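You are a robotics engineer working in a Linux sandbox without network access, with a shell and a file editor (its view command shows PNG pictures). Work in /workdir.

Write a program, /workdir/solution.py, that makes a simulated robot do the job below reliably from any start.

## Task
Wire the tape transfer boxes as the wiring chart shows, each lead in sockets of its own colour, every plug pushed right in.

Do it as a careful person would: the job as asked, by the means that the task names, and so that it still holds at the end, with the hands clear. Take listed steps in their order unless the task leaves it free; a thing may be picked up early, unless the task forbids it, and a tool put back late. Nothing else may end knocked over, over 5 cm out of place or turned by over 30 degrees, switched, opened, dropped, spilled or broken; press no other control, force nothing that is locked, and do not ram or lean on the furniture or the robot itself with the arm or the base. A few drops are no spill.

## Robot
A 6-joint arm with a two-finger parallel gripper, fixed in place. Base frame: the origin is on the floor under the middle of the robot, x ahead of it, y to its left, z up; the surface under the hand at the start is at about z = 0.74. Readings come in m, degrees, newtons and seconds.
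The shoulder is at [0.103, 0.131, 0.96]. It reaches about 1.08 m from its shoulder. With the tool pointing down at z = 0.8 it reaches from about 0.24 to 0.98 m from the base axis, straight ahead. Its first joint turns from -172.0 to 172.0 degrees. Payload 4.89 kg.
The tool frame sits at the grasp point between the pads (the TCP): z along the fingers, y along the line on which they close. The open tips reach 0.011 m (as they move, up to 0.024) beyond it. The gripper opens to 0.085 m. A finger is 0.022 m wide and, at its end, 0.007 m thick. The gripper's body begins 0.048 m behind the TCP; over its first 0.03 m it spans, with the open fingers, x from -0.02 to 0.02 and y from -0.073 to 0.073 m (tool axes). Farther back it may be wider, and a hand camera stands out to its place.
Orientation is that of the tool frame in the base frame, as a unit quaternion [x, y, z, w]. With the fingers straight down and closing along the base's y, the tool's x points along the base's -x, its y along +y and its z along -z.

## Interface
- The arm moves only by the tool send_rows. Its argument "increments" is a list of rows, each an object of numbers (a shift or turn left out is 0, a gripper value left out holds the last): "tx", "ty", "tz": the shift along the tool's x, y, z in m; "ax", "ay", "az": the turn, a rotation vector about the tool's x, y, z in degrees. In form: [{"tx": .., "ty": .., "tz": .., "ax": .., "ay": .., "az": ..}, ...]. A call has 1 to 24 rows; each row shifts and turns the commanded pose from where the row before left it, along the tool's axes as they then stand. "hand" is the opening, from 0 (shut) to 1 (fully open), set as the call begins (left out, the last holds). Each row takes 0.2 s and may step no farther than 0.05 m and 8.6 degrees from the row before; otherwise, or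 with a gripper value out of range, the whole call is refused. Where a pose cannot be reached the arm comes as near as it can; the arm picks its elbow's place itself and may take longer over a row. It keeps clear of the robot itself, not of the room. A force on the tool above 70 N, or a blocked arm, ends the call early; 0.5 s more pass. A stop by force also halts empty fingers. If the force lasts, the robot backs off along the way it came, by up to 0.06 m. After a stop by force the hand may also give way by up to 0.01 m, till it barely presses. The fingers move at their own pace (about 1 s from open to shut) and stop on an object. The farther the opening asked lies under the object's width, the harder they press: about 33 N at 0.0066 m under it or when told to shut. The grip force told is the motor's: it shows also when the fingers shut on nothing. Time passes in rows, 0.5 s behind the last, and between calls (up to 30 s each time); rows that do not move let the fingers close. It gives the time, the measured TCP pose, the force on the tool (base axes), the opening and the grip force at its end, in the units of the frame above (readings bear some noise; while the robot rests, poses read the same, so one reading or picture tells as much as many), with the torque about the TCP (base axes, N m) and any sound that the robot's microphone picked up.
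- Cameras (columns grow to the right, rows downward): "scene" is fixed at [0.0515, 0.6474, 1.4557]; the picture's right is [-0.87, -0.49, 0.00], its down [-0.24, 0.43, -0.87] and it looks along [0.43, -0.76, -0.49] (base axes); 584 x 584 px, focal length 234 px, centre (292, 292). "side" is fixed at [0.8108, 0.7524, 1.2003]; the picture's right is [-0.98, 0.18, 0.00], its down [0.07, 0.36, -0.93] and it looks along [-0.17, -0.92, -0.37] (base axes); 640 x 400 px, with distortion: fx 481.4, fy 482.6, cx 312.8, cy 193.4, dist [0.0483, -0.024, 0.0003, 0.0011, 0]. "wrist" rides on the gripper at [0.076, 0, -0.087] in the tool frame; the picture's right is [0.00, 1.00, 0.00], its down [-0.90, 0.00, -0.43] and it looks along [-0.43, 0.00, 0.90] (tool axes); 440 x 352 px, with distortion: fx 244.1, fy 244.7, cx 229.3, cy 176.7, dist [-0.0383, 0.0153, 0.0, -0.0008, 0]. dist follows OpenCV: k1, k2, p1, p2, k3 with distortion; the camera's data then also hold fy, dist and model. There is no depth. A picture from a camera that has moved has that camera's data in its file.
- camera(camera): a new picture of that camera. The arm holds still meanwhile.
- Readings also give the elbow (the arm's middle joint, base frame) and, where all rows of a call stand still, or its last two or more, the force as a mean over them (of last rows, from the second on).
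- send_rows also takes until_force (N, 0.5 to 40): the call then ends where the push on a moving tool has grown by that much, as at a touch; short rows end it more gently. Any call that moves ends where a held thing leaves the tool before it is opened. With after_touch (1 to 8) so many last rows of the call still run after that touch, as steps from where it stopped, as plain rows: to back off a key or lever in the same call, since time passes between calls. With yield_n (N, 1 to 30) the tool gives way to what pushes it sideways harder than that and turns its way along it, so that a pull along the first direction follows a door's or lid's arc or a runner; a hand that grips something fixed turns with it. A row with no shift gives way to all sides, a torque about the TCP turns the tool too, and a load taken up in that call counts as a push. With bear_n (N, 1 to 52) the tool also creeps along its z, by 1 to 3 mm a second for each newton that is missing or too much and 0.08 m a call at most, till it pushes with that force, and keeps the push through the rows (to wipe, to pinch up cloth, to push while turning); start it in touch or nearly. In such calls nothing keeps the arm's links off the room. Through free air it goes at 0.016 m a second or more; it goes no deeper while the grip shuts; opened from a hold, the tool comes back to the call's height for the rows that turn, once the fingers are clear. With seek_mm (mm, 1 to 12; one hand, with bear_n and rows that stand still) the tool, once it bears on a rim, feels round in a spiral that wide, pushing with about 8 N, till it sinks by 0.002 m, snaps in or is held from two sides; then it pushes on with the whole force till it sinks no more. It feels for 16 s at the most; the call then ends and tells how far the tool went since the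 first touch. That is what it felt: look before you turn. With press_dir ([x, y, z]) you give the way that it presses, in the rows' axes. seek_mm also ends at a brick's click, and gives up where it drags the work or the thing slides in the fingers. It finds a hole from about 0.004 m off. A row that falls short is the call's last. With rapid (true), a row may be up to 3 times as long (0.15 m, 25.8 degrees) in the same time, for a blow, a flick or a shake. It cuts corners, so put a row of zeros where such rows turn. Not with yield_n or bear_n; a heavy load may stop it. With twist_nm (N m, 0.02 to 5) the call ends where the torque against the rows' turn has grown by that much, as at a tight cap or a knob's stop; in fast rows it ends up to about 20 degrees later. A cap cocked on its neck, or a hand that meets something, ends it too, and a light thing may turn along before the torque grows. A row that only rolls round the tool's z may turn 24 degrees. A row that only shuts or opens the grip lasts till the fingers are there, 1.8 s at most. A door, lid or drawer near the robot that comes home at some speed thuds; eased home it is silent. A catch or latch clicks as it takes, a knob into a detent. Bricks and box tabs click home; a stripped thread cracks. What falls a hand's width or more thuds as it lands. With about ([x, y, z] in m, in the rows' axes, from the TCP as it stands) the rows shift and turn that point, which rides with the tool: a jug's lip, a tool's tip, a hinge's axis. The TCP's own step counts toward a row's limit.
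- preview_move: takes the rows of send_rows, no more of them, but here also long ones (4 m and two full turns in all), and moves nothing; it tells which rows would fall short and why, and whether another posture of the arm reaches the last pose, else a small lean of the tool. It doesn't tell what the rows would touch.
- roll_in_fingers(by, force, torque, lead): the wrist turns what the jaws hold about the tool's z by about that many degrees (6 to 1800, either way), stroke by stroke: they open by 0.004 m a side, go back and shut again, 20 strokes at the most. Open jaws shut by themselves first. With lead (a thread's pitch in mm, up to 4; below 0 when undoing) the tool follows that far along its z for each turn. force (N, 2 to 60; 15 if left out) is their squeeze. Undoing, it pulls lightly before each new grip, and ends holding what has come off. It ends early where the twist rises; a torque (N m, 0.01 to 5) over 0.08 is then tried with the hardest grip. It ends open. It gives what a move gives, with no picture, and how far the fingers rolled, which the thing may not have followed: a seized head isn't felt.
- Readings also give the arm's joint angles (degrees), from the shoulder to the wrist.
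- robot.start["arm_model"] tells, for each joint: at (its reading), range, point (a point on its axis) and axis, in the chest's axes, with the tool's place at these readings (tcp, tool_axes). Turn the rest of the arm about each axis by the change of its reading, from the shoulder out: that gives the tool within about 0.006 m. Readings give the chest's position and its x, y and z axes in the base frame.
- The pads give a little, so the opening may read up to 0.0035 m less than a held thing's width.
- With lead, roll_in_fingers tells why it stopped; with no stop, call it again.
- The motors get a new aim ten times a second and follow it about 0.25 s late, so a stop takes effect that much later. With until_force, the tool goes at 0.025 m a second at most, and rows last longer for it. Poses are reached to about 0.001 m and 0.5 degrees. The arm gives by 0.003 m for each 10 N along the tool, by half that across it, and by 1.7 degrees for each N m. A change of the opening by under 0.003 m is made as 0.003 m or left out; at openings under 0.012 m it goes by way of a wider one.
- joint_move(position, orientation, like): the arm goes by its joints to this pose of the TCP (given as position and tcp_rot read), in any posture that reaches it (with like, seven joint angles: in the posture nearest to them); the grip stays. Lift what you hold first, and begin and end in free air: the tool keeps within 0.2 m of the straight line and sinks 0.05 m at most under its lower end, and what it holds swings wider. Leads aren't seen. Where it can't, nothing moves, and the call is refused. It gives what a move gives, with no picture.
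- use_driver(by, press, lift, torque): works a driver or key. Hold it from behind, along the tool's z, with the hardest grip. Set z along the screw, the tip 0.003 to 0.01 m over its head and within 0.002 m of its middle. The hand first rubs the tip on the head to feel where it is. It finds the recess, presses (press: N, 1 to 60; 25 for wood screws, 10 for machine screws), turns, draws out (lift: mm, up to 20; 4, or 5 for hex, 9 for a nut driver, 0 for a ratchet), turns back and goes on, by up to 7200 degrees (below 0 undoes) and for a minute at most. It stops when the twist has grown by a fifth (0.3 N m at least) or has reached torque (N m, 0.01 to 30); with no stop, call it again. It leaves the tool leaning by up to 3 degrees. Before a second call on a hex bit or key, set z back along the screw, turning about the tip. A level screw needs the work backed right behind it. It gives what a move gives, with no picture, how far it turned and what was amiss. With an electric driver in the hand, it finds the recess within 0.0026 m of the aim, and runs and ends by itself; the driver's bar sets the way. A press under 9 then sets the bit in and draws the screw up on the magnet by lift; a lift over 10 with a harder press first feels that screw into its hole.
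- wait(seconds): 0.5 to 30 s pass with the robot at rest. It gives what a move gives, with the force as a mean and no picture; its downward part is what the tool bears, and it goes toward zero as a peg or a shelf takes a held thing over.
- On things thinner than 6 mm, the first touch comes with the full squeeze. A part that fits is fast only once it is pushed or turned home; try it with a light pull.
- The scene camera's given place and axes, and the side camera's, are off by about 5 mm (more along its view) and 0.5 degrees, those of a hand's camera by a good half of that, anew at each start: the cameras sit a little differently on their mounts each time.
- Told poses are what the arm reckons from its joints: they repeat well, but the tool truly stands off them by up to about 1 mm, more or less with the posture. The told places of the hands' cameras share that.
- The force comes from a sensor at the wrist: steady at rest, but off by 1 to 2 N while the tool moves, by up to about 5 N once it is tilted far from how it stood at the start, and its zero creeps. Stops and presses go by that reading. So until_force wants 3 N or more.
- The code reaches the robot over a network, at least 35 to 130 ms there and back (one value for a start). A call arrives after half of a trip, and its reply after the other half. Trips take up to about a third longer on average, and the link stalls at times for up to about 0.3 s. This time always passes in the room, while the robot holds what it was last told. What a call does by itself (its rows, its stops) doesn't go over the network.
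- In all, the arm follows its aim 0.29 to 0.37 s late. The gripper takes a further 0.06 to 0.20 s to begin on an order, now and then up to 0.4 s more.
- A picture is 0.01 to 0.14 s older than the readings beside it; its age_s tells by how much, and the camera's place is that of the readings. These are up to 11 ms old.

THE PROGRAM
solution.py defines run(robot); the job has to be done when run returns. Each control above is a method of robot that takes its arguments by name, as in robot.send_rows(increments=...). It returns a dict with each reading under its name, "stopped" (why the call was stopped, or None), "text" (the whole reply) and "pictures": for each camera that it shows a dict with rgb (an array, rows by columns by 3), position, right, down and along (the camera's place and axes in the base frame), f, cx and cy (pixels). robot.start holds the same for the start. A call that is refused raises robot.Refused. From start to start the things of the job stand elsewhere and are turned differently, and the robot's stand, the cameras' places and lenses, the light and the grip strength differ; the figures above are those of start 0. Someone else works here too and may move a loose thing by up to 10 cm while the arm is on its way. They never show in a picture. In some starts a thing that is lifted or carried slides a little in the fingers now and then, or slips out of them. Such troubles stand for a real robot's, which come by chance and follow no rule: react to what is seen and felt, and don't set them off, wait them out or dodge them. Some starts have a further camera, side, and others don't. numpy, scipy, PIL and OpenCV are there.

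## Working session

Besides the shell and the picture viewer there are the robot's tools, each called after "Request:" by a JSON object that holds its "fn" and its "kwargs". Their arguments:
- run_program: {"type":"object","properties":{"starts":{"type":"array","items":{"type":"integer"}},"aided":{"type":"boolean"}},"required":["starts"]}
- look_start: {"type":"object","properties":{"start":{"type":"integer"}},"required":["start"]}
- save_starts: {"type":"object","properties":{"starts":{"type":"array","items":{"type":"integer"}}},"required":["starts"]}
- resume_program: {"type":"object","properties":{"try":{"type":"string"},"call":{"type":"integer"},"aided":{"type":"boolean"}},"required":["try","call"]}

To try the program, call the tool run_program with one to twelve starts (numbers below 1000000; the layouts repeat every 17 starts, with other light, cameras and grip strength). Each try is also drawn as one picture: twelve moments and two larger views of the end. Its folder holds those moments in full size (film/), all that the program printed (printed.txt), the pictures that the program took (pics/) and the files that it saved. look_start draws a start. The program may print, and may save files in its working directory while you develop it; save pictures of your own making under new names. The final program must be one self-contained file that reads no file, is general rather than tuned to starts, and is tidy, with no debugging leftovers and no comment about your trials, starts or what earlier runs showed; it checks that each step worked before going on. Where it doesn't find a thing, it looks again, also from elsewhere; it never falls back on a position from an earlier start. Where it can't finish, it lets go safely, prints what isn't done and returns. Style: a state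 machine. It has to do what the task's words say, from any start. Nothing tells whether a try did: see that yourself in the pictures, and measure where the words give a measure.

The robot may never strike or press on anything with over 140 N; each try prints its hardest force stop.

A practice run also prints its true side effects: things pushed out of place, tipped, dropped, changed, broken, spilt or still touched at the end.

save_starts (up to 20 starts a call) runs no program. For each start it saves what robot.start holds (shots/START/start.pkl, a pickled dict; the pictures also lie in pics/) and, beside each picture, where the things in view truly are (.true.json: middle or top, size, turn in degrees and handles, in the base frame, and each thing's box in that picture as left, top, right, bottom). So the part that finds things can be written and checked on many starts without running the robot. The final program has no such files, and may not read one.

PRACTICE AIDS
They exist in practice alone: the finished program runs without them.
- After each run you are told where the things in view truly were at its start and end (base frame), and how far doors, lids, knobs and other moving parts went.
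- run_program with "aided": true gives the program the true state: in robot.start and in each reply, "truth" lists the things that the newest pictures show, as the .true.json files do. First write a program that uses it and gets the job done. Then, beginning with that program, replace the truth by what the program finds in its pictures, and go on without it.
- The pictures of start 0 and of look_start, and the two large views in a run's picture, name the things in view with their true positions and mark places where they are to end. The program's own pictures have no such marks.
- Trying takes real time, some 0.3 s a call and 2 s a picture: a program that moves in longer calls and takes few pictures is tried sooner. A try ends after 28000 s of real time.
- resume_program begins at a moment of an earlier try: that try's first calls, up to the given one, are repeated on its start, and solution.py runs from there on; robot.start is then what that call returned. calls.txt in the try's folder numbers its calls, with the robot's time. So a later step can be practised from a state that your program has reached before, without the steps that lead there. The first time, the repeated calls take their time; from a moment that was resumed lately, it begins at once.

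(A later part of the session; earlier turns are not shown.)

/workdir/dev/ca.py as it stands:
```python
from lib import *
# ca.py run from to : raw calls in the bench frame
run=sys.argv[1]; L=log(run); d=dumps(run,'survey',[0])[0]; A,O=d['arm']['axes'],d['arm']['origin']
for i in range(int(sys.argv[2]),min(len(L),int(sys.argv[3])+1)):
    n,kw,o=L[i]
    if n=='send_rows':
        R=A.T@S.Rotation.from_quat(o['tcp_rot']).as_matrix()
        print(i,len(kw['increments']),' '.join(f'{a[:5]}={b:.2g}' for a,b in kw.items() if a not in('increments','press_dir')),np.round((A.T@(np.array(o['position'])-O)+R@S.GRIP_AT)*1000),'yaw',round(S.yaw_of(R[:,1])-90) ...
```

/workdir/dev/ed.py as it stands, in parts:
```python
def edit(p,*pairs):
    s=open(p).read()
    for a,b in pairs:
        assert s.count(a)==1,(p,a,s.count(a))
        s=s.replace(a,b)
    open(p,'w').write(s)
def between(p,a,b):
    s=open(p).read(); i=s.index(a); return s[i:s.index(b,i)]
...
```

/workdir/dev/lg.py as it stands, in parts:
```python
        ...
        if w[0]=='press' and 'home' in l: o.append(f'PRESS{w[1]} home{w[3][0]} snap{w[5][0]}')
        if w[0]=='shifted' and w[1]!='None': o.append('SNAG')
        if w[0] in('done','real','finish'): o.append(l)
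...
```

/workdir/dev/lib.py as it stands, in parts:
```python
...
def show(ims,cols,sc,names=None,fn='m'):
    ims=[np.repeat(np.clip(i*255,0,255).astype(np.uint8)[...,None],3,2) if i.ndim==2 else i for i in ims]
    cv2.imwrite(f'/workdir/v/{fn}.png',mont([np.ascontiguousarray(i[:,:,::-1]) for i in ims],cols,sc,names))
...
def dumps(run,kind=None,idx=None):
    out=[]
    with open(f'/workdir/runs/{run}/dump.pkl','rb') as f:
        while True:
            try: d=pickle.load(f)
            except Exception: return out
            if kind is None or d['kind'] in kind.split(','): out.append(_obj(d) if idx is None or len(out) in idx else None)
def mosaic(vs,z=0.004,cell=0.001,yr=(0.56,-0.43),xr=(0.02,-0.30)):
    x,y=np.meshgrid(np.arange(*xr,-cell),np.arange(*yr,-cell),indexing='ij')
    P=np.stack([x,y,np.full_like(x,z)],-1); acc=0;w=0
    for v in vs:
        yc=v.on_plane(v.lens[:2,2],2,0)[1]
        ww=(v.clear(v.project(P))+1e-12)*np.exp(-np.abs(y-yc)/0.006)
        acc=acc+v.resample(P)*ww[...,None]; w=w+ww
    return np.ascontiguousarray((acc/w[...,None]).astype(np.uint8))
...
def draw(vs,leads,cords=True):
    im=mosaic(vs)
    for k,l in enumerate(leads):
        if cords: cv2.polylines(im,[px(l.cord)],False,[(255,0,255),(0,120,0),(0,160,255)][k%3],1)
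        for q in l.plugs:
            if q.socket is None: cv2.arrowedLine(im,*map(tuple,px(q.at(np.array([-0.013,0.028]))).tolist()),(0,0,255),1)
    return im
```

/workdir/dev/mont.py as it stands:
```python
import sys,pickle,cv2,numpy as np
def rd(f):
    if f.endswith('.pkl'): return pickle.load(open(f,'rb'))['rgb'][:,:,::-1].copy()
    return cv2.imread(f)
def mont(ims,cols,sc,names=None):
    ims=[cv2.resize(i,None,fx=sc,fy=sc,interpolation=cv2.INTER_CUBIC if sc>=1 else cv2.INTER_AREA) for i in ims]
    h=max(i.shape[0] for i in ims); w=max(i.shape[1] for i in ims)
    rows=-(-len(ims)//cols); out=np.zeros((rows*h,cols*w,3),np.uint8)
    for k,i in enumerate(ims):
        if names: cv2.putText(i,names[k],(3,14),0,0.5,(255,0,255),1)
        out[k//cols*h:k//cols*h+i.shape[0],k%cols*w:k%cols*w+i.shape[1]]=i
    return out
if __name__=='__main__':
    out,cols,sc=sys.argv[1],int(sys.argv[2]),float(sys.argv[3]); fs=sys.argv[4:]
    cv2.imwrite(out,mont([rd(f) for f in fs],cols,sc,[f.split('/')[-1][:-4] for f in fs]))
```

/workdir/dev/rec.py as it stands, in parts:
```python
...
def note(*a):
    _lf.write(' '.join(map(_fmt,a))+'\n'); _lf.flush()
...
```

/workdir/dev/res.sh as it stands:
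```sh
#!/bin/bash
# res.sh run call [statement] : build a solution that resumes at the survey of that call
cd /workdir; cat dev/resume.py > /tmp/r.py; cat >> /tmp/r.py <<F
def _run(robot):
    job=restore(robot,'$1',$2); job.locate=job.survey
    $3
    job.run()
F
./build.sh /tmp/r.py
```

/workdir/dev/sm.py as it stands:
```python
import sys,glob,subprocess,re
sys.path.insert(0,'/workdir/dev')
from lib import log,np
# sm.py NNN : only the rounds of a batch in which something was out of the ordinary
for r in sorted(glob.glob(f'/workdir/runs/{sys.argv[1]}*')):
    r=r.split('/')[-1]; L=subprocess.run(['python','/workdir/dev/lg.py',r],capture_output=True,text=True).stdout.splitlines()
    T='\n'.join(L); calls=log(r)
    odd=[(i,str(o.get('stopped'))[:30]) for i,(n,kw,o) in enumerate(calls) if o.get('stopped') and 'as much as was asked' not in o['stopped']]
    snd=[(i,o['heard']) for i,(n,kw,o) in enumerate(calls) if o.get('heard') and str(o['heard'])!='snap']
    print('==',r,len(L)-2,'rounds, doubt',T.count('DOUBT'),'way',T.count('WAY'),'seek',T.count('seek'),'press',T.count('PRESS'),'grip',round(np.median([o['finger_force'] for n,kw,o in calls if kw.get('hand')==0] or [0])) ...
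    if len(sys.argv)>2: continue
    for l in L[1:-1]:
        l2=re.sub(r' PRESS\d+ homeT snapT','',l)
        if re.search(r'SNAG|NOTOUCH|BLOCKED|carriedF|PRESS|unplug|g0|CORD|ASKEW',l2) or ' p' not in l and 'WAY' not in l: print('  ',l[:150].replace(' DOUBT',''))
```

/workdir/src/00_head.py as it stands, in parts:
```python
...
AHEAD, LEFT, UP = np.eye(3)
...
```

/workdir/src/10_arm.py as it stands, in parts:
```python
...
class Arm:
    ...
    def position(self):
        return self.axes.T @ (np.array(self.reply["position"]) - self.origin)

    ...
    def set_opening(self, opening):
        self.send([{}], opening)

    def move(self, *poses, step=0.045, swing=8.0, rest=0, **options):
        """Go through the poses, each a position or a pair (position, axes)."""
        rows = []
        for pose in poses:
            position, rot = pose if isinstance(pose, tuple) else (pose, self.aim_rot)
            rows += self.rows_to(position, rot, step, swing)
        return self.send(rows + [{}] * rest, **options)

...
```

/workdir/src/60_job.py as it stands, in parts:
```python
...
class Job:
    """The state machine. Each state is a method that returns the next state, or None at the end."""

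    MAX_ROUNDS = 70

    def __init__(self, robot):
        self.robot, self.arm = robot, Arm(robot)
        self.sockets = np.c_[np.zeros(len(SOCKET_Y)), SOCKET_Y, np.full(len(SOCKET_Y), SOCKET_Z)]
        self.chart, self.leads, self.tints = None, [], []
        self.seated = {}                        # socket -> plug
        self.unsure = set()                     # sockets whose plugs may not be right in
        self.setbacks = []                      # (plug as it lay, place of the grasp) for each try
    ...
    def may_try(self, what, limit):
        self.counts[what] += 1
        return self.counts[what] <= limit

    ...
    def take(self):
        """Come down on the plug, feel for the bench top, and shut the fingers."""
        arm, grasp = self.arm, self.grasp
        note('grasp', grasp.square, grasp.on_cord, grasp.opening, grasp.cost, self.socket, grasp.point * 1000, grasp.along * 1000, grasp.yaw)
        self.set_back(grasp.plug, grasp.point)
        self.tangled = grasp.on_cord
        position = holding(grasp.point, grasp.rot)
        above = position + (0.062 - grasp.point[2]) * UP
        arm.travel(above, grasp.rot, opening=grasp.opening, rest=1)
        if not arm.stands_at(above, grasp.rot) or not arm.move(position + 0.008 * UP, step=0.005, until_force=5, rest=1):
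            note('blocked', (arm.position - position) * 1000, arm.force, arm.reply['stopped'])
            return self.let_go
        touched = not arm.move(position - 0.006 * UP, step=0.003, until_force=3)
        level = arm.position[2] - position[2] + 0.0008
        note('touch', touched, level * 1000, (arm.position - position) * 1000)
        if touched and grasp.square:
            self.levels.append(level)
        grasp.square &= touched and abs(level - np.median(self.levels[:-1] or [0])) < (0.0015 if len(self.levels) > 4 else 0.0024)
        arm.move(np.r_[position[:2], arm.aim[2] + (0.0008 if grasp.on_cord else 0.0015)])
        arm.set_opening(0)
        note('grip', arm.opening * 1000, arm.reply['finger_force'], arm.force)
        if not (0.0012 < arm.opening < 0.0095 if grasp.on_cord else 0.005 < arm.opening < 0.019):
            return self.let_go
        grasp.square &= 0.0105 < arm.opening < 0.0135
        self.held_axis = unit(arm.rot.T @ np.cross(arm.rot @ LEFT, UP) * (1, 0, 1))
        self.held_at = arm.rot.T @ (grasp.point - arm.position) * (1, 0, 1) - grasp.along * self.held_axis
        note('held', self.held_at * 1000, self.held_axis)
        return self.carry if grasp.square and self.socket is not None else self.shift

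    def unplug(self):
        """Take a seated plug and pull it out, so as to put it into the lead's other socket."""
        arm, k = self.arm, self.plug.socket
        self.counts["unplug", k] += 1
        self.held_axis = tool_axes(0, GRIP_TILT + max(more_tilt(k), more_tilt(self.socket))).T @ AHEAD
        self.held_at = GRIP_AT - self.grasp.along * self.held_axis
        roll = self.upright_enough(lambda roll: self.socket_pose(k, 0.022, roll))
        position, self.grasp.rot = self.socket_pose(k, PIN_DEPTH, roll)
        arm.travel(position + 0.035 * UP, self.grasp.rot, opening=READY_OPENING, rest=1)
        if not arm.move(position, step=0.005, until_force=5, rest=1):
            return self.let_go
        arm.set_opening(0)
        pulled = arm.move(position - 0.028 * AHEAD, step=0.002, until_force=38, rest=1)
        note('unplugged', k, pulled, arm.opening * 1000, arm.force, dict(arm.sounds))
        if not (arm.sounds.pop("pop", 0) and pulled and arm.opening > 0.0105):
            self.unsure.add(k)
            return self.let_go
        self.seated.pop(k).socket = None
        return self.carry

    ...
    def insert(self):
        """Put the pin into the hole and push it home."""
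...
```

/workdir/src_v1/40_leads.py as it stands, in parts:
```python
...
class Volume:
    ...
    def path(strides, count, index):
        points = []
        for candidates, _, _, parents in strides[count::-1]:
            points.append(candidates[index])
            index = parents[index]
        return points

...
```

```bash
cd /workdir && sed -i "s/        if w\[0\]=='shifted'/        if w[0]=='shed' and w[1] in('True','False'): o.append('SHED'+w[1][0])\n        if w[0] in('gone','found'): o.append(l.upper())\n&/" dev/lg.py && python dev/sm.py 026 x; python dev/lg.py 026_start71 | sed 's/ DOUBT/ D/; s/ t-[0-9.]*//' | cut -c1-150
```

```text
== 026_start56 18 rounds, doubt 1 way 2 seek 0 press 0 grip 31 [] []  () real 1261
== 026_start57 21 rounds, doubt 1 way 5 seek 0 press 0 grip 40 [] []  () real 1375
== 026_start60 23 rounds, doubt 1 way 4 seek 2 press 0 grip 34 [(334, 'stopped in row 10: it sank and'), (610, 'stopped in row 10: it sank and')] []  () real 1514
== 026_start61 22 rounds, doubt 4 way 5 seek 0 press 0 grip 44 [] []  () real 1617
== 026_start62 19 rounds, doubt 1 way 3 seek 0 press 0 grip 38 [] []  () real 1265
== 026_start64 23 rounds, doubt 1 way 5 seek 0 press 0 grip 43 [] []  () real 1393
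== 026_start65 23 rounds, doubt 1 way 4 seek 1 press 2 grip 33 [(171, 'stopped in row 10: it sank and')] []  () real 1507
== 026_start71 45 rounds, doubt 35 way 2 seek 1 press 1 grip 35 [(383, 'stopped in row 10: it sank and')] [(930, 'pop')]  (9) real 4985
== 026_start75 23 rounds, doubt 2 way 3 seek 1 press 0 grip 37 [(282, 'stopped in row 10: it sank and')] []  () real 1979
['cal [ 697.86 -240.94  740.81] [ 2.28 -5.56 -3.81 -0.94 -3.78 -6.38] [1 2 2 2 1 2 3 2 2 1 2 2 3 2 2 1]'] 1
0:n18 D 1.17 w 210 5 0 q s0.89 sq c0.0 a0 y8 g11.8 e4.46 F26 p14.5
1:n50 1.2 w 270 1 0 q s0.92 sq c0.0 a0 y-4 g11.8 e4.87 F19 p15.3
2:n77 1.33 y 106 9 0 q s0.97 sq c0.1 a0 y-99 g11.8 e4.7 F22 p15.1
3:n104 D 1.67 y 436 3 0 q s0.97 sq c0.0 a0 y33 g11.8 e5.13 F22 p14.7
4:n149 0.18 y 474 0 0 q s0.95 sq c0.1 a0 y61 g11.8 carriedT roll5 e6.01 F22 p13.9
5:n175 1.7 r 372 6 0 a s0.95 ASKEW c0.6 a12 y19 t0.2 g12.6 SPOT -120 396 y30 hop SHEDF SHEDT
6:n207 1.73 w -180 13 0 q s0.91 sq c0.0 a0 y25 g11.8 e5.39 F22 p15.2
7:n233 1.47 w -228 15 1 q s0.96 sq WAY c0.0 a0 y-17 g12.6 SPOT -195 -343 y-45
8:n258 D 0.52 w -229 15 0 q s0.94 sq c0.0 a0 y5 g11.8 e5.31 F24 p15.1
9:n314 2.11 r 344 6 0 q s0.97 sq c0.0 a0 y-19 g12.6 e4.87 F20 p14.9
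10:n341 D 0.94 r 223 2 0 q s0.88 sq c0.3 a-5 y-10 t0.4 g12.6 e0.91 seek8.55 F25 p11.7 F6 PRESS2 homeT snapT
11:n396 D 2.62 w -69 7 1 q s0.97 sq WAY c0.0 a0 y-43 g12.6 SPOT -150 124 y-10 hop
12:n447 D 1.62 w -69 7 0 q s0.92 sq c0.0 a0 y16 g12.6 e5.95 F20 p15.9
13:n504 D 0.7 w -109 10 0 q s0.92 sq c0.0 a0 y-36 g11.8 e6.56 F18 p16.1
14:n560 D 2.76 y 134 4 0 a s0.68 ASKEW c1.0 a12 y29 t0.1 g12.6 SPOT -90 141 y-30
15:n602 D 1.03 y 141 4 0 a s0.89 ASKEW c0.6 a12 y6 g12.6 SPOT -180 213 y45 hop
16:n641 D 2.11 y 195 4 0 q s0.86 ASKEW c0.5 a0 y-84 g12.6 SPOT -165 202 y80
17:n707 D 2.92 y -356 12 0 c CORD c1.2 a-46 y-81 g3 SPOT -173 -331 y-82 SHEDT
18:n760 D 1.08 y -326 12 0 q s0.96 sq c0.1 a0 y-77 g12.6 e4.71 F26 p15.4
19:n805 D 0.3 y -342 14 0 q s0.97 sq c0.1 a0 y-83 g12.6 e5.67 F25 p14.2
20:n850 D 5.51 r 108 11 0 c CORD c2.3 a-160 y-5 t0.1 g3.3 SPOT -113 87 y103 SHEDT
21:n886 D 3.63 y -1 4 0 q unplugged 9 True 12.6 [-0.56  3.68 -0.6 ] {'snap': 13, 'pop': 1} e5.15 F27 p15.0
22:n939 D 3.14 y 179 9 0 q s0.89 sq c0.1 a0 y95 t3.6 g12.6 SPOT -180 171 y45
23:n981 D 3.12 y 175 9 0 q s0.88 sq c0.1 a0 y99 t3.5 g12.6 SPOT -195 157 y26
24:n1019 D 3.13 y 177 9 0 q s0.91 sq c0.1 a0 y100 t3.3 g11.8 SPOT -210 193 y45
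25:n1061 D 3.63 y 174 9 0 q s0.93 sq c0.6 a0 y103 g12.6 e5.47 F18 p16.5
26:n1109 D 5.02 r 33 11 0 c CORD c2.4 a-124 y-5 g3 SPOT -142 43 y-26 SHEDT
27:n1145 D 5.04 r 1 11 0 c CORD c2.5 a-148 y-2 t0.1 g3 SPOT -142 16 y-42 SHEDT
28:n1185 D 4.44 r -9 11 0 c CORD c2.4 a-148 y-15 t0.2 g3.3 SPOT -159 9 y-50 SHEDT
29:n1229 2.68 r 32 11 0 c CORD c1.2 a-52 y-41 g3 SPOT -256 52 y-32 SHEDT
30:n1252 D 2.41 r 28 11 0 q s0.97 sq c0.1 a0 y-73 g12.6 e5.8 F21 p14.5
31:n1298 D 0.02 r 56 8 0 q s0.94 sq c0.0 a0 y43 t3.5 g12.6 SPOT -240 80 y45
32:n1340 D 0.04 r 74 8 0 q s0.94 sq c0.0 a0 y45 t3.5 g12.6 SPOT -240 99 y45
33:n1382 D 0.07 r 91 8 0 q s0.94 sq c0.0 a0 y47 t3.6 g12.6 SPOT -240 115 y45
34:n1424 D 1.81 r 79 8 0 a s0.37
35:n1456 D 0.1 r 104 8 0 q s0.94 sq c0.0 a0 y50 t2.9 g12.6 SPOT -240 129 y45
36:n1498 D 0.63 r 109 8 0 q s0.93 sq c0.5 a0 y52 t3.2 g12.6 SPOT -240 133 y45
37:n1542 D 0.64 r 113 8 0 q s0.93 sq c0.5 a0 y53 t3.5 g12.6 SPOT -210 114 y45
38:n1586 D 0.16 r 109 8 0 q s0.95 sq c0.2 a-5 y28 t2.9 g11.8 SPOT -225 134 y45
39:n1628 0.14 r 124 8 0 q s0.94 sq c0.0 a0 y50 t3.0 g12.6 SPOT -240 133 y45
40:n1652 D 1.16 r 114 8 0 q s0.92 sq c1.0 a0 y56 t2.9 g12.6 SPOT -240 138 y45
41:n1696 D 1.48 r 115 8 0 c CORD c1.1 a-46 y-68 t3.2 g1.1 SHEDT
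42:n1729 D 0.08 r 98 8 0 q s0.94 sq c0.0 a0 y31 t3.5 g11.8 SPOT -195 123 y45
43:n1771 D 0.12 r 117 8 0 q s0.95 sq c0.0 a0 y36 t3.5 g11.8 SPOT -195 141 y45
44:n1813 0.15 r 132 8 0 q s0.95 sq c0.0 a0 y38 t3.2 g12.6 SPOT -180 149 y45
45:n1837 finish 3016 1837 done (9) real 4985
```

```bash
cd /workdir/dev && python - <<'E'
from lib import *
idx=[5,6,9,14,16,20,22,26,31,33,38,44]
D=dumps('026_start71','survey',idx)
ims=[draw(D[k]['views'][:5],D[k]['job']['leads'],False)[:,60:680] for k in idx]
show(ims,3,0.8,[str(k) for k in idx])
E
python lg.py 026_start71 31 33 v | grep -E "grasp|touch|plug" | cut -c1-200; grep -h -B1 "^touch" ../runs/026_start71/log.txt | grep -v '^--' | paste - - | sed 's/[][]/ /g' | awk '{printf "(%.0f,%.0f) %.1f; ",$7,$8,$14}'
```

```text
plug red [-234.13 55.6 7.61] 42.21 -8.056 ([-233.49 56.14 7.47] 43.44 -7.329 0.9433)
grasp True False 0.024 0.04344 8 [-233.49 56.14 6. ] 0 43.44
touch True 3.479 [-0.22 0.05 2.68]
plug red [-242.02 73.92 7.31] 44.83 -4.634 ([-240.81 74.73 6.51] 45.02 -3.796 0.9478)
grasp True False 0.024 0.04502 8 [-240.81 74.73 6. ] 0 45.02
touch True 3.479 [0.46 0.42 2.68]
plug red [-241.09 90.95 7.41] 46.28 -8.754 ([-240.55 91.45 7.96] 46.84 -7.026 0.9462)
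grasp True False 0.024 0.04684 8 [-240.55 91.45 6. ] 0 46.84
touch True 3.579 [ 0.25 -0.23 2.78]
(-107,210) -0.2; (-27,270) -0.0; (-161,106) -0.0; (-156,437) -0.1; (-160,475) -0.1; (-49,376) 0.2; (-74,-179) -0.0; (-68,-279) -0.1; (-27,-228) -0.2; (-92,344) -0.2; (-18,224) 0.4; (-53,108) -0.1; (-54,-69) -0.2; (-38,-108) -0.0; (-98,139) 0.1; (-79,142) -0.3; (-184,194) -0.3; (-193,-311) -0.1; (-158,-326) -0.1; (-201,-342) -0.3; (-222,68) 0.1; (-160,179) 3.6; (-183,173) 3.5; (-193,177) 3.3; (-201,175) -0.0; (-241,59) -0.1; (-253,59) 0.1; (-259,73) 0.2; (-231,64) -0.2; (-291,29) -0.1; (-233,56) 3.5; (-241,75) 3.5; (-241,91) 3.6; (-237,105) 2.9; (-233,109) 3.2; (-232,114) 3.5; (-215,107) 2.9; (-219,125) 3.0; (-232,114) 2.9; (-242,76) 3.2; (-216,99) 3.5; (-192,117) 3.5; (-194,133) 3.2; 
```

View /workdir/v/m.png

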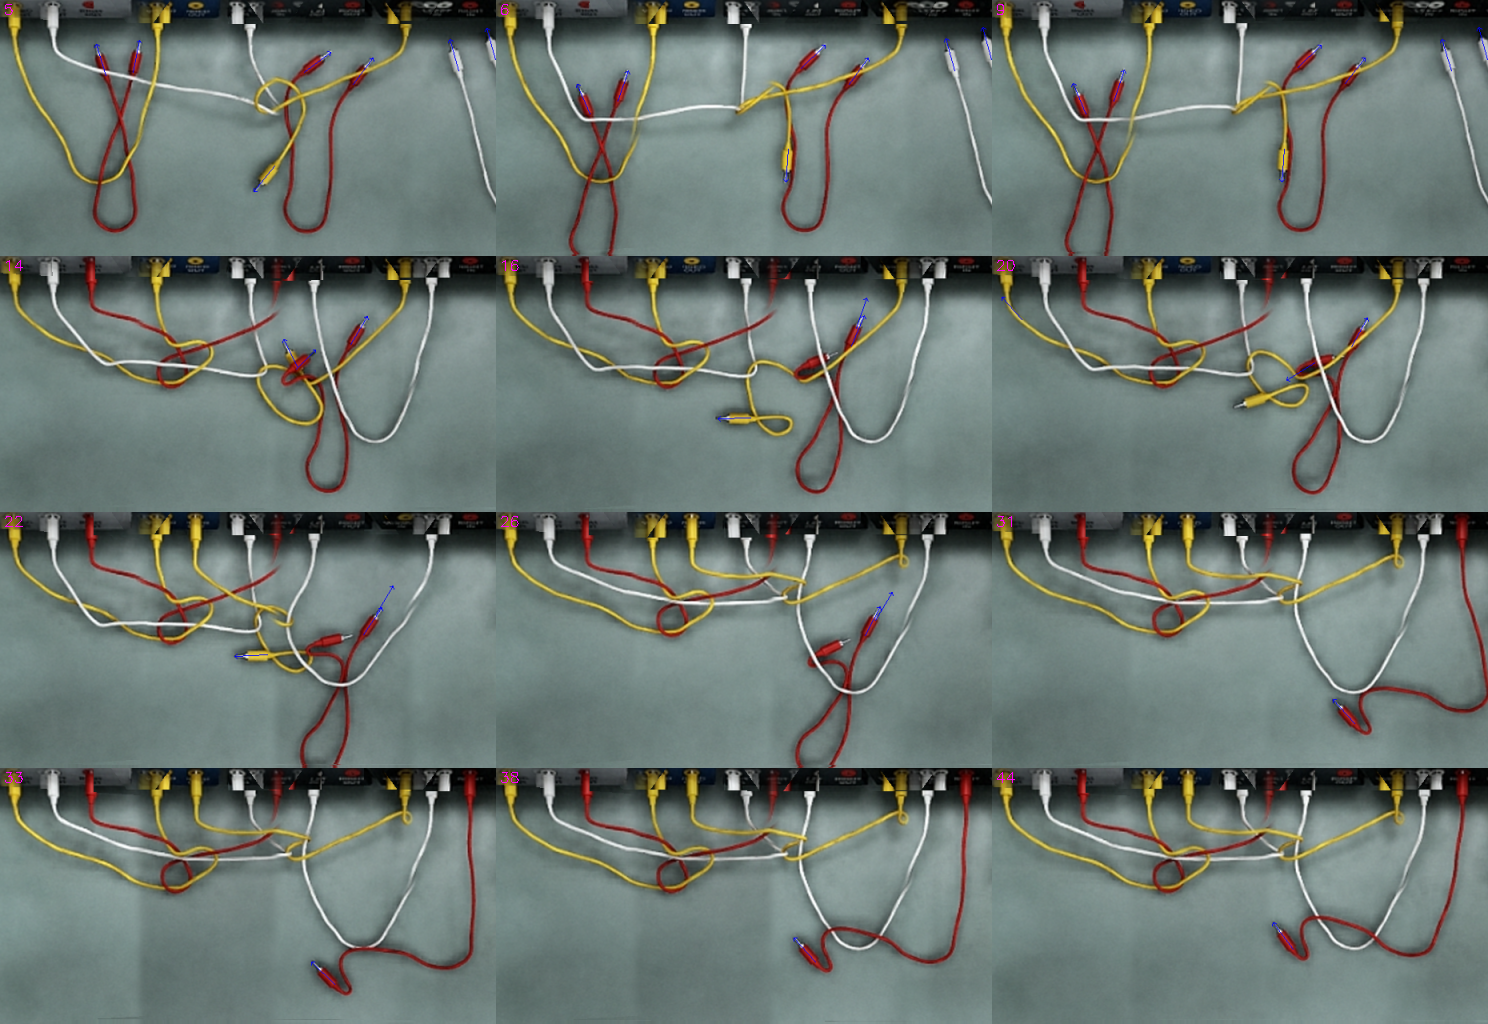

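```bash
cd /workdir/dev && python - <<'E'
from lib import *
idx=[0,1,2,3]
D=dumps('026_start71','survey',idx)
ims=[mosaic(D[k]['views'][:5],0.004,0.0007,(0.5,-0.03),(0.01,-0.33)) for k in idx]
show(ims,2,1,[str(k) for k in idx])
E
python lg.py 026_start71 0 2 v | grep -E "moves" | cut -c1-260
```

```text
moves ((1.17 w 210 5 0 q) (1.65 y 435 3 0 q) (1.66 y 466 0 0 q) (1.73 w 256 1 0 q) (1.74 w -180 13 0 q) (2 w -225 15 1 q))
moves ((1.2 w 270 1 0 q) (1.74 w -180 13 0 q) (1.77 r 352 6 0 q) (1.96 r 395 2 0 q) (2 w -225 15 1 q) (2.09 w -70 7 1 q))
moves ((1.33 y 106 9 0 q) (1.55 y 124 4 0 q) (1.67 y 435 3 0 q) (1.74 w -180 13 0 q) (1.95 r 395 2 0 q) (2 w -70 7 1 q))
```

View /workdir/v/m.png

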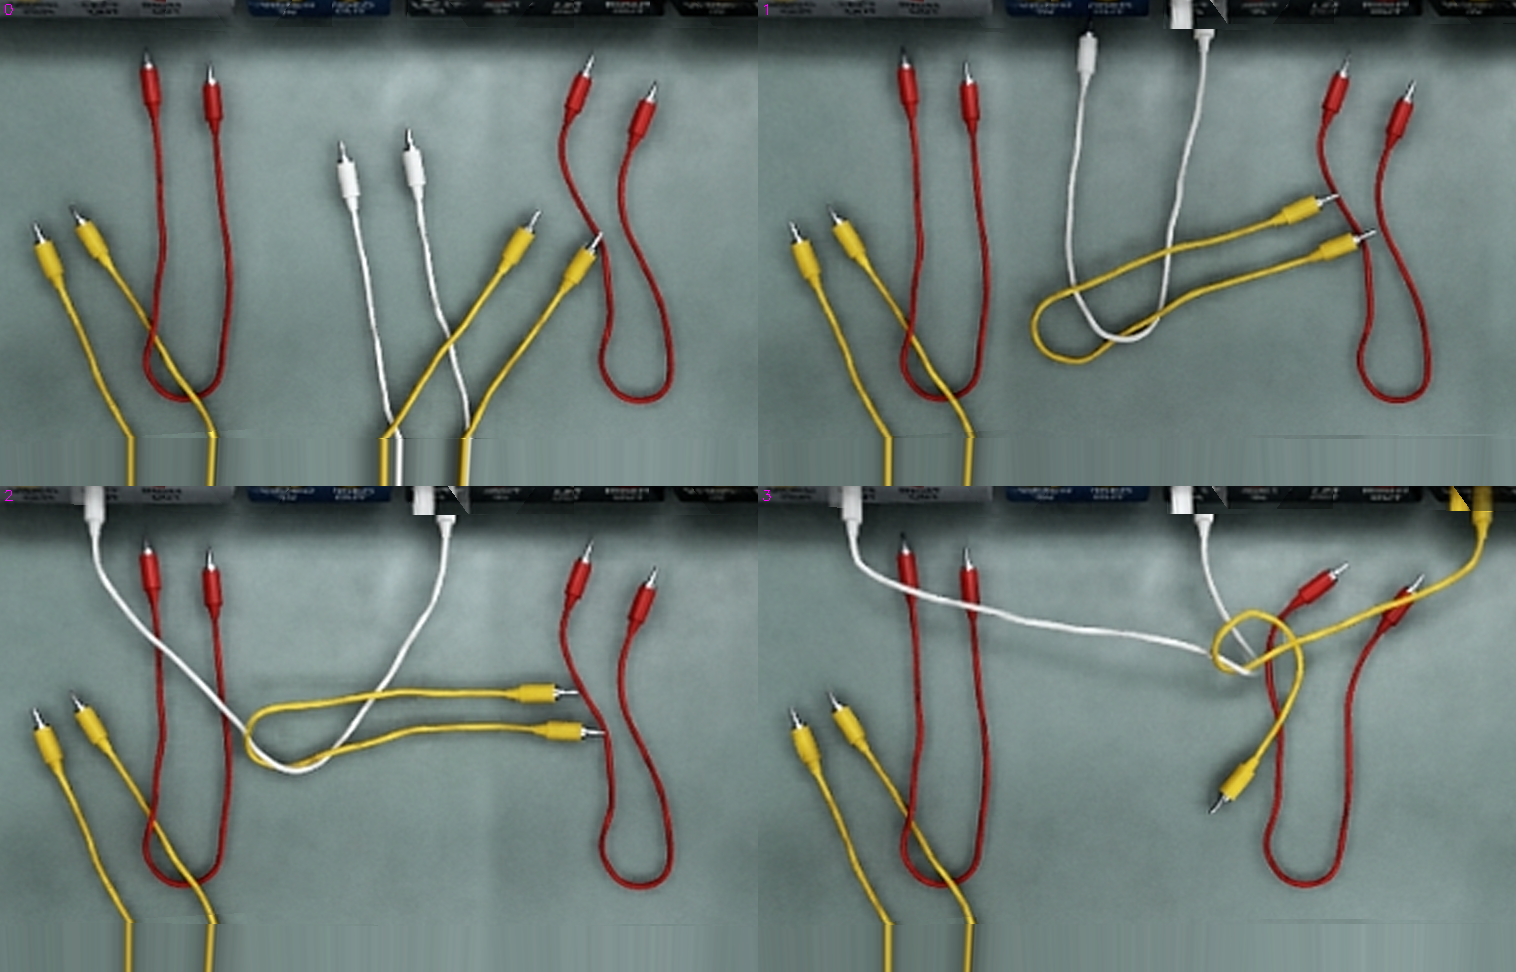

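```bash
cd /workdir/dev && python ca.py 026_start71 193 208; cd ..; cat > /tmp/e4.py <<'E'
import sys,re; sys.path.insert(0,'dev'); from ed import *
edit(J,(between(J,"        touched = not arm.move(position - 0.006 * UP, step=0.003, until_force=3)\n        level","        arm.move(np.r_[position[:2], arm.aim[2] + (0.0008"),'''        height = self.touch_down(position)
        if grasp.square and height > 0.002:     # a finger stands on a cord: go down again, closer to the plug
            arm.move(arm.aim + 0.002 * UP)
            arm.set_opening(0.0155)
            height = self.touch_down(position)
        grasp.square &= abs(height) < 0.002 or 0 < height < 0.0045 and not self.may_try(("high grip", self.socket), 1)
'''),
("    def unplug(self):",'''    def touch_down(self, position):
        """Lower the hand till it touches; how much higher that is than where it usually feels the bench top."""
        self.arm.move(position - 0.006 * UP, step=0.003, until_force=3)
        level = self.arm.position[2] - position[2] + 0.0008
        height = level - np.median(self.levels)
        note('touch', True, level * 1000, (self.arm.position - position) * 1000)
        if abs(height) < 0.002:
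            self.levels.append(level)
        return height

    def unplug(self):'''),("MAX_ROUNDS = 70","MAX_ROUNDS = 80"))
E
python /tmp/e4.py; sed -n '/    def take/,/    def touch_down/p' src/60_job.py; grep -h "^touch True" runs/01[78]*/log.txt runs/026*/log.txt | awk '{printf "%.0f\n",$3*2}' | sort -n | uniq -c | awk '{printf "%s:%s ",$2/2,$1}'; grep -h "^touch False" runs/01[78]*/log.txt runs/026*/log.txt | wc -l;  python dev/lg.py 026_start65 | grep PRESS; dev/res.sh 026_start71 1298 "job.counts['survey']=42"
```

```text
193 1  [-49. 377.   6.] yaw 19 [-0.3  0.8  0.6] [-0.1 -0.  -0. ] 17.0 None 
194 1 hand=0 [-49. 377.   7.] yaw 19 [-0.4  0.7  0.6] [-0.1 -0.1 -0. ] 12.6 None 
195 24 until=9 [-104.  400.   56.] yaw 29 [ 5.2  1.6 -1.7] [-0.2 -0.2 -0.1] 12.6 None 
196 10 until=9 [-107.  403.   18.] yaw 29 [6.  1.3 2.3] [-0.1 -0.3 -0.2] 12.6 None 
197 5 until=3 [-107.  402.   15.] yaw 29 [5.2 1.3 1.5] [-0.1 -0.3 -0.1] 12.6 stopped in row 4:  
198 1  [-107.  402.   16.] yaw 29 [6.6 1.1 2.6] [-0.1 -0.2 -0.1] 12.6 None 
199 1 hand=0.24 [-105.  402.   17.] yaw 29 [2.1 0.9 0.8] [-0.2 -0.2 -0.1] 20.7 None 
200 8 until=6 [-116.  396.   42.] yaw 30 [4.2 1.6 0.6] [-0.2 -0.2 -0.1] 21.1 stopped in row 4:  
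201 8 until=6 [-118.  395.   55.] yaw 29 [ 5.   1.8 -1.2] [-0.3 -0.1 -0. ] 21.1 stopped in row 6:  
202 24 until=6 hand=0.71 [-114.  393.   58.] yaw 28 [13.6  2.5 -3.9] [-0.4 -0.2 -0.3] 60.3 stopped in row 2:  
203 3  [-117.  395.   55.] yaw 29 [18.1  2.5 -4.8] [-0.3 -0.3 -0.4] 60.3 None 
204 1 until=6 hand=0.71 [-120.  394.   54.] yaw 29 [ 9.1  1.  -2.9] [-0.2 -0.4 -0.2] 60.7 None 
205 11 until=12 [-128.  389.   81.] yaw 80 [ 0.6  2.1 -1.2] [-0.3  0.1  0. ] 60.3 None 
206 24 until=12 hand=0.71 [-194.   64.  349.] yaw 4 [ 1.1  2.3 -0.7] [-0.3  0.2  0. ] 60.3 None 
207 1 until=12 hand=0.71 [-198.   48.  360.] yaw 1 [-0.1  2.3 -0.1] [-0.3  0.   0. ] 60.3 None 
208 9 hand=0.28 [ -86. -269.  290.] yaw 1 [-0.6  1.4 -0.8] [-0.2 -0.   0. ] 24.4 None 
    def take(self):
        """Come down on the plug, feel for the bench top, and shut the fingers."""
        arm, grasp = self.arm, self.grasp
        note('grasp', grasp.square, grasp.on_cord, grasp.opening, grasp.cost, self.socket, grasp.point * 1000, grasp.along * 1000, grasp.yaw)
        self.set_back(grasp.plug, grasp.point)
        self.tangled = grasp.on_cord
        position = holding(grasp.point, grasp.rot)
        above = position + (0.062 - grasp.point[2]) * UP
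        arm.travel(above, grasp.rot, opening=grasp.opening, rest=1)
        if not arm.stands_at(above, grasp.rot) or not arm.move(position + 0.008 * UP, step=0.005, until_force=5, rest=1):
            note('blocked', (arm.position - position) * 1000, arm.force, arm.reply['stopped'])
            return self.let_go
        height = self.touch_down(position)
        if grasp.square and height > 0.002:     # a finger stands on a cord: go down again, closer to the plug
            arm.move(arm.aim + 0.002 * UP)
            arm.set_opening(0.0155)
            height = self.touch_down(position)
        grasp.square &= abs(height) < 0.002 or 0 < height < 0.0045 and not self.may_try(("high grip", self.socket), 1)
        arm.move(np.r_[position[:2], arm.aim[2] + (0.0008 if grasp.on_cord else 0.0015)])
        arm.set_opening(0)
        note('grip', arm.opening * 1000, arm.reply['finger_force'], arm.force)
        if not (0.0012 < arm.opening < 0.0095 if grasp.on_cord else 0.005 < arm.opening < 0.019):
            return self.let_go
        grasp.square &= 0.0105 < arm.opening < 0.0135
        self.held_axis = unit(arm.rot.T @ np.cross(arm.rot @ LEFT, UP) * (1, 0, 1))
        self.held_at = arm.rot.T @ (grasp.point - arm.position) * (1, 0, 1) - grasp.along * self.held_axis
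        note('held', self.held_at * 1000, self.held_axis)
        return self.carry if grasp.square and self.socket is not None else self.shift

    def touch_down(self, position):
-2:3 -1.5:32 -1:121 -0.5:203 0:81 0:47 0.5:62 1:27 1.5:1 3:7 3.5:10 4:1 2
5:n148 -0.05 y 290 3 0 q s0.96 sq c0.0 a0 y-33 t-0.8 g12.1 e2.13 seek7.4 F-1 p8.65 F4 PRESS3 homeF snapF F4 PRESS3 homeT snapT
```

Request:
{"fn": "resume_program", "kwargs": {"try": "026_start71", "call": 1298}}

```text
start 71: the program ran to its end; ended at 2458 s after 122 calls; force stops 0; side effects: none; picture: runs/027_start71/film.png
truly, at the start (base frame, m): yellow lead middle [0.786, 0.23, 0.744]; yellow plug middle [0.911, 0.208, 0.746], turned -113.0 degrees; yellow plug middle [0.9, 0.177, 0.746], turned -102.0 degrees; white lead middle [0.685, 0.071, 0.744]; white plug middle [0.801, 0.02, 0.746], turned -124.0 degrees; white plug middle [0.775, -0.019, 0.746], turned -126.0 degrees; red lead middle [0.834, 0.145, 0.743]; red plug middle [0.946, 0.072, 0.746], turned -128.0 degrees; red plug middle [0.907, 0.048, 0.746], turned -130.0 degrees; yellow lead middle [0.639, 0.079, 0.745]; yellow plug middle [0.683, -0.033, 0.746], turned -167.0 degrees; yellow plug middle [0.642, -0.054, 0.746], turned -169.0 degrees; white lead middle [0.492, -0.213, 0.742]; white plug middle [0.613, -0.253, 0.746], turned -119.0 degrees; white plug middle [0.59, -0.295, 0.746], turned -119.0 degrees; red lead middle [0.619, -0.067, 0.742]
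truly, at the end (base frame, m): yellow lead middle [0.868, 0.059, 0.766]; yellow plug middle [1.024, 0.099, 0.78], turned -134.0 degrees; yellow plug middle [0.902, -0.022, 0.78], turned -136.0 degrees; white lead middle [0.825, -0.001, 0.772]; white plug middle [0.992, 0.068, 0.78], turned -133.0 degrees; white plug middle [0.827, -0.098, 0.78], turned -134.0 degrees; red lead middle [0.83, 0.008, 0.772]; red plug middle [0.962, 0.037, 0.78], turned 46.0 degrees; red plug middle [0.796, -0.129, 0.78], turned 45.0 degrees; yellow lead middle [0.734, -0.11, 0.776]; yellow plug middle [0.691, -0.234, 0.78], turned -137.0 degrees; yellow plug middle [0.871, -0.054, 0.78], turned -134.0 degrees; white lead middle [0.645, -0.117, 0.757]; white plug middle [0.765, -0.159, 0.78], turned -136.0 degrees; white plug middle [0.66, -0.265, 0.78], turned -135.0 degrees; red lead middle [0.61, -0.186, 0.768]
Done: all leads are plugged in as the chart shows.
```

```bash
cd /workdir && grep -v -E "^(leads|doubt|moves)" runs/027_start71/log.txt | cut -c1-170
```

```text
survey 2260 0
found seated 11
plan 2292 28
press 2292 28
  contact [-27.53  -0.03  -0.32] F [-1.2   2.19  0.5 ] open 8.1 stopped in row 10: the force on the tool chan {}
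press 11 home True snap False
let_go 2304 33
survey 2308 35
plan 2341 63
inspect 2341 63
plug red [-233.88   55.53    7.55] 42.09 -8.692 ([-233.66   56.13    7.36] 43.57 -7.784 0.9463)
take 2348 67
grasp True False 0.024 0.04357 8 [-233.66   56.13    6.  ] 0 43.57
touch True 3.379 [ 0.29 -0.57  2.58]
touch True 0.3791 [ 0.01 -0.29 -0.42]
grip 12.6 35.1 [ 0.28  1.56 -0.7 ]
held [ 0.05  0.   23.16] [-0.94  0.    0.34]
carry 2360 75
carried True 0 12.6 [-0.64  2.19  0.5 ] None
insert 2374 78
  enter 8 tip [ 2.11  0.81 -1.04] F [-0.78  2.62 -0.6 ] open 12.6 stopped in row 7: the force on the tool chang {}
  seek 8 tip [6.58 0.16 3.23] F [-1.2   2.19  0.1 ] open 12.6 stopped in row 10: it sank and bears again, o {}
   felt 1.626 [0. 0. 0.]
  push 8 tip [7.09 0.21 2.76] F [-1.27  1.7  -1.5 ] open 12.6 None {}
let_go 2395 82
press 2399 84
  contact [-36.94   0.54   0.43] F [0.99 1.27 1.  ] open 8.1 stopped in row 6: the force on the tool chang {}
   felt 3.182 [0. 0. 0.]
  pressed [-36.59   0.69  -0.65] F [0.35 1.34 0.8 ] open 8.5 None {}
press 8 home False snap False
let_go 2410 91
press 2414 93
  contact [-34.69   0.45  -0.18] F [-0.99  1.56  0.6 ] open 8.5 stopped in row 7: the force on the tool chang {}
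   felt 1.837 [0. 0. 0.]
  pressed [-33.34   0.21  -0.81] F [-0.85  2.55  1.5 ] open 8.5 None {}
press 8 home False snap False
let_go 2425 100
press 2429 102
  contact [-32.92   0.4   -0.08] F [-0.56  1.7  -0.5 ] open 8.9 stopped in row 8: the force on the tool chang {}
   felt 5.939 [0. 0. 0.]
  pressed [-27.4    0.28   0.17] F [-4.31  2.05  2.2 ] open 8.9 None {'snap': 1}
press 8 home True snap True
let_go 2440 109
survey 2445 111
plan 2455 121
finish 2455 121
done ()
real 300.9
```

```bash
cd /workdir && ls && cat final.sh build.sh && wc -l src/*
```

```text
build.sh
dev
final.sh
pics
runs
shots
solution.py
src
src_v1
src_v2
src_v3
src_v4
start0
v
#!/bin/bash
cd /workdir; cat src/*.py | grep -v -E '^\s*(note|dump|report|report2)\(' > solution.py; python -m py_compile solution.py && rm -rf __pycache__
#!/bin/bash
cd /workdir; cat src/*.py dev/rec.py $1 > solution.py; python -m py_compile solution.py && rm -rf __pycache__
   81 src/00_head.py
  234 src/10_arm.py
  115 src/20_bench.py
   44 src/30_chart.py
  346 src/40_leads.py
  280 src/50_plan.py
  397 src/60_job.py
 1497 total
```

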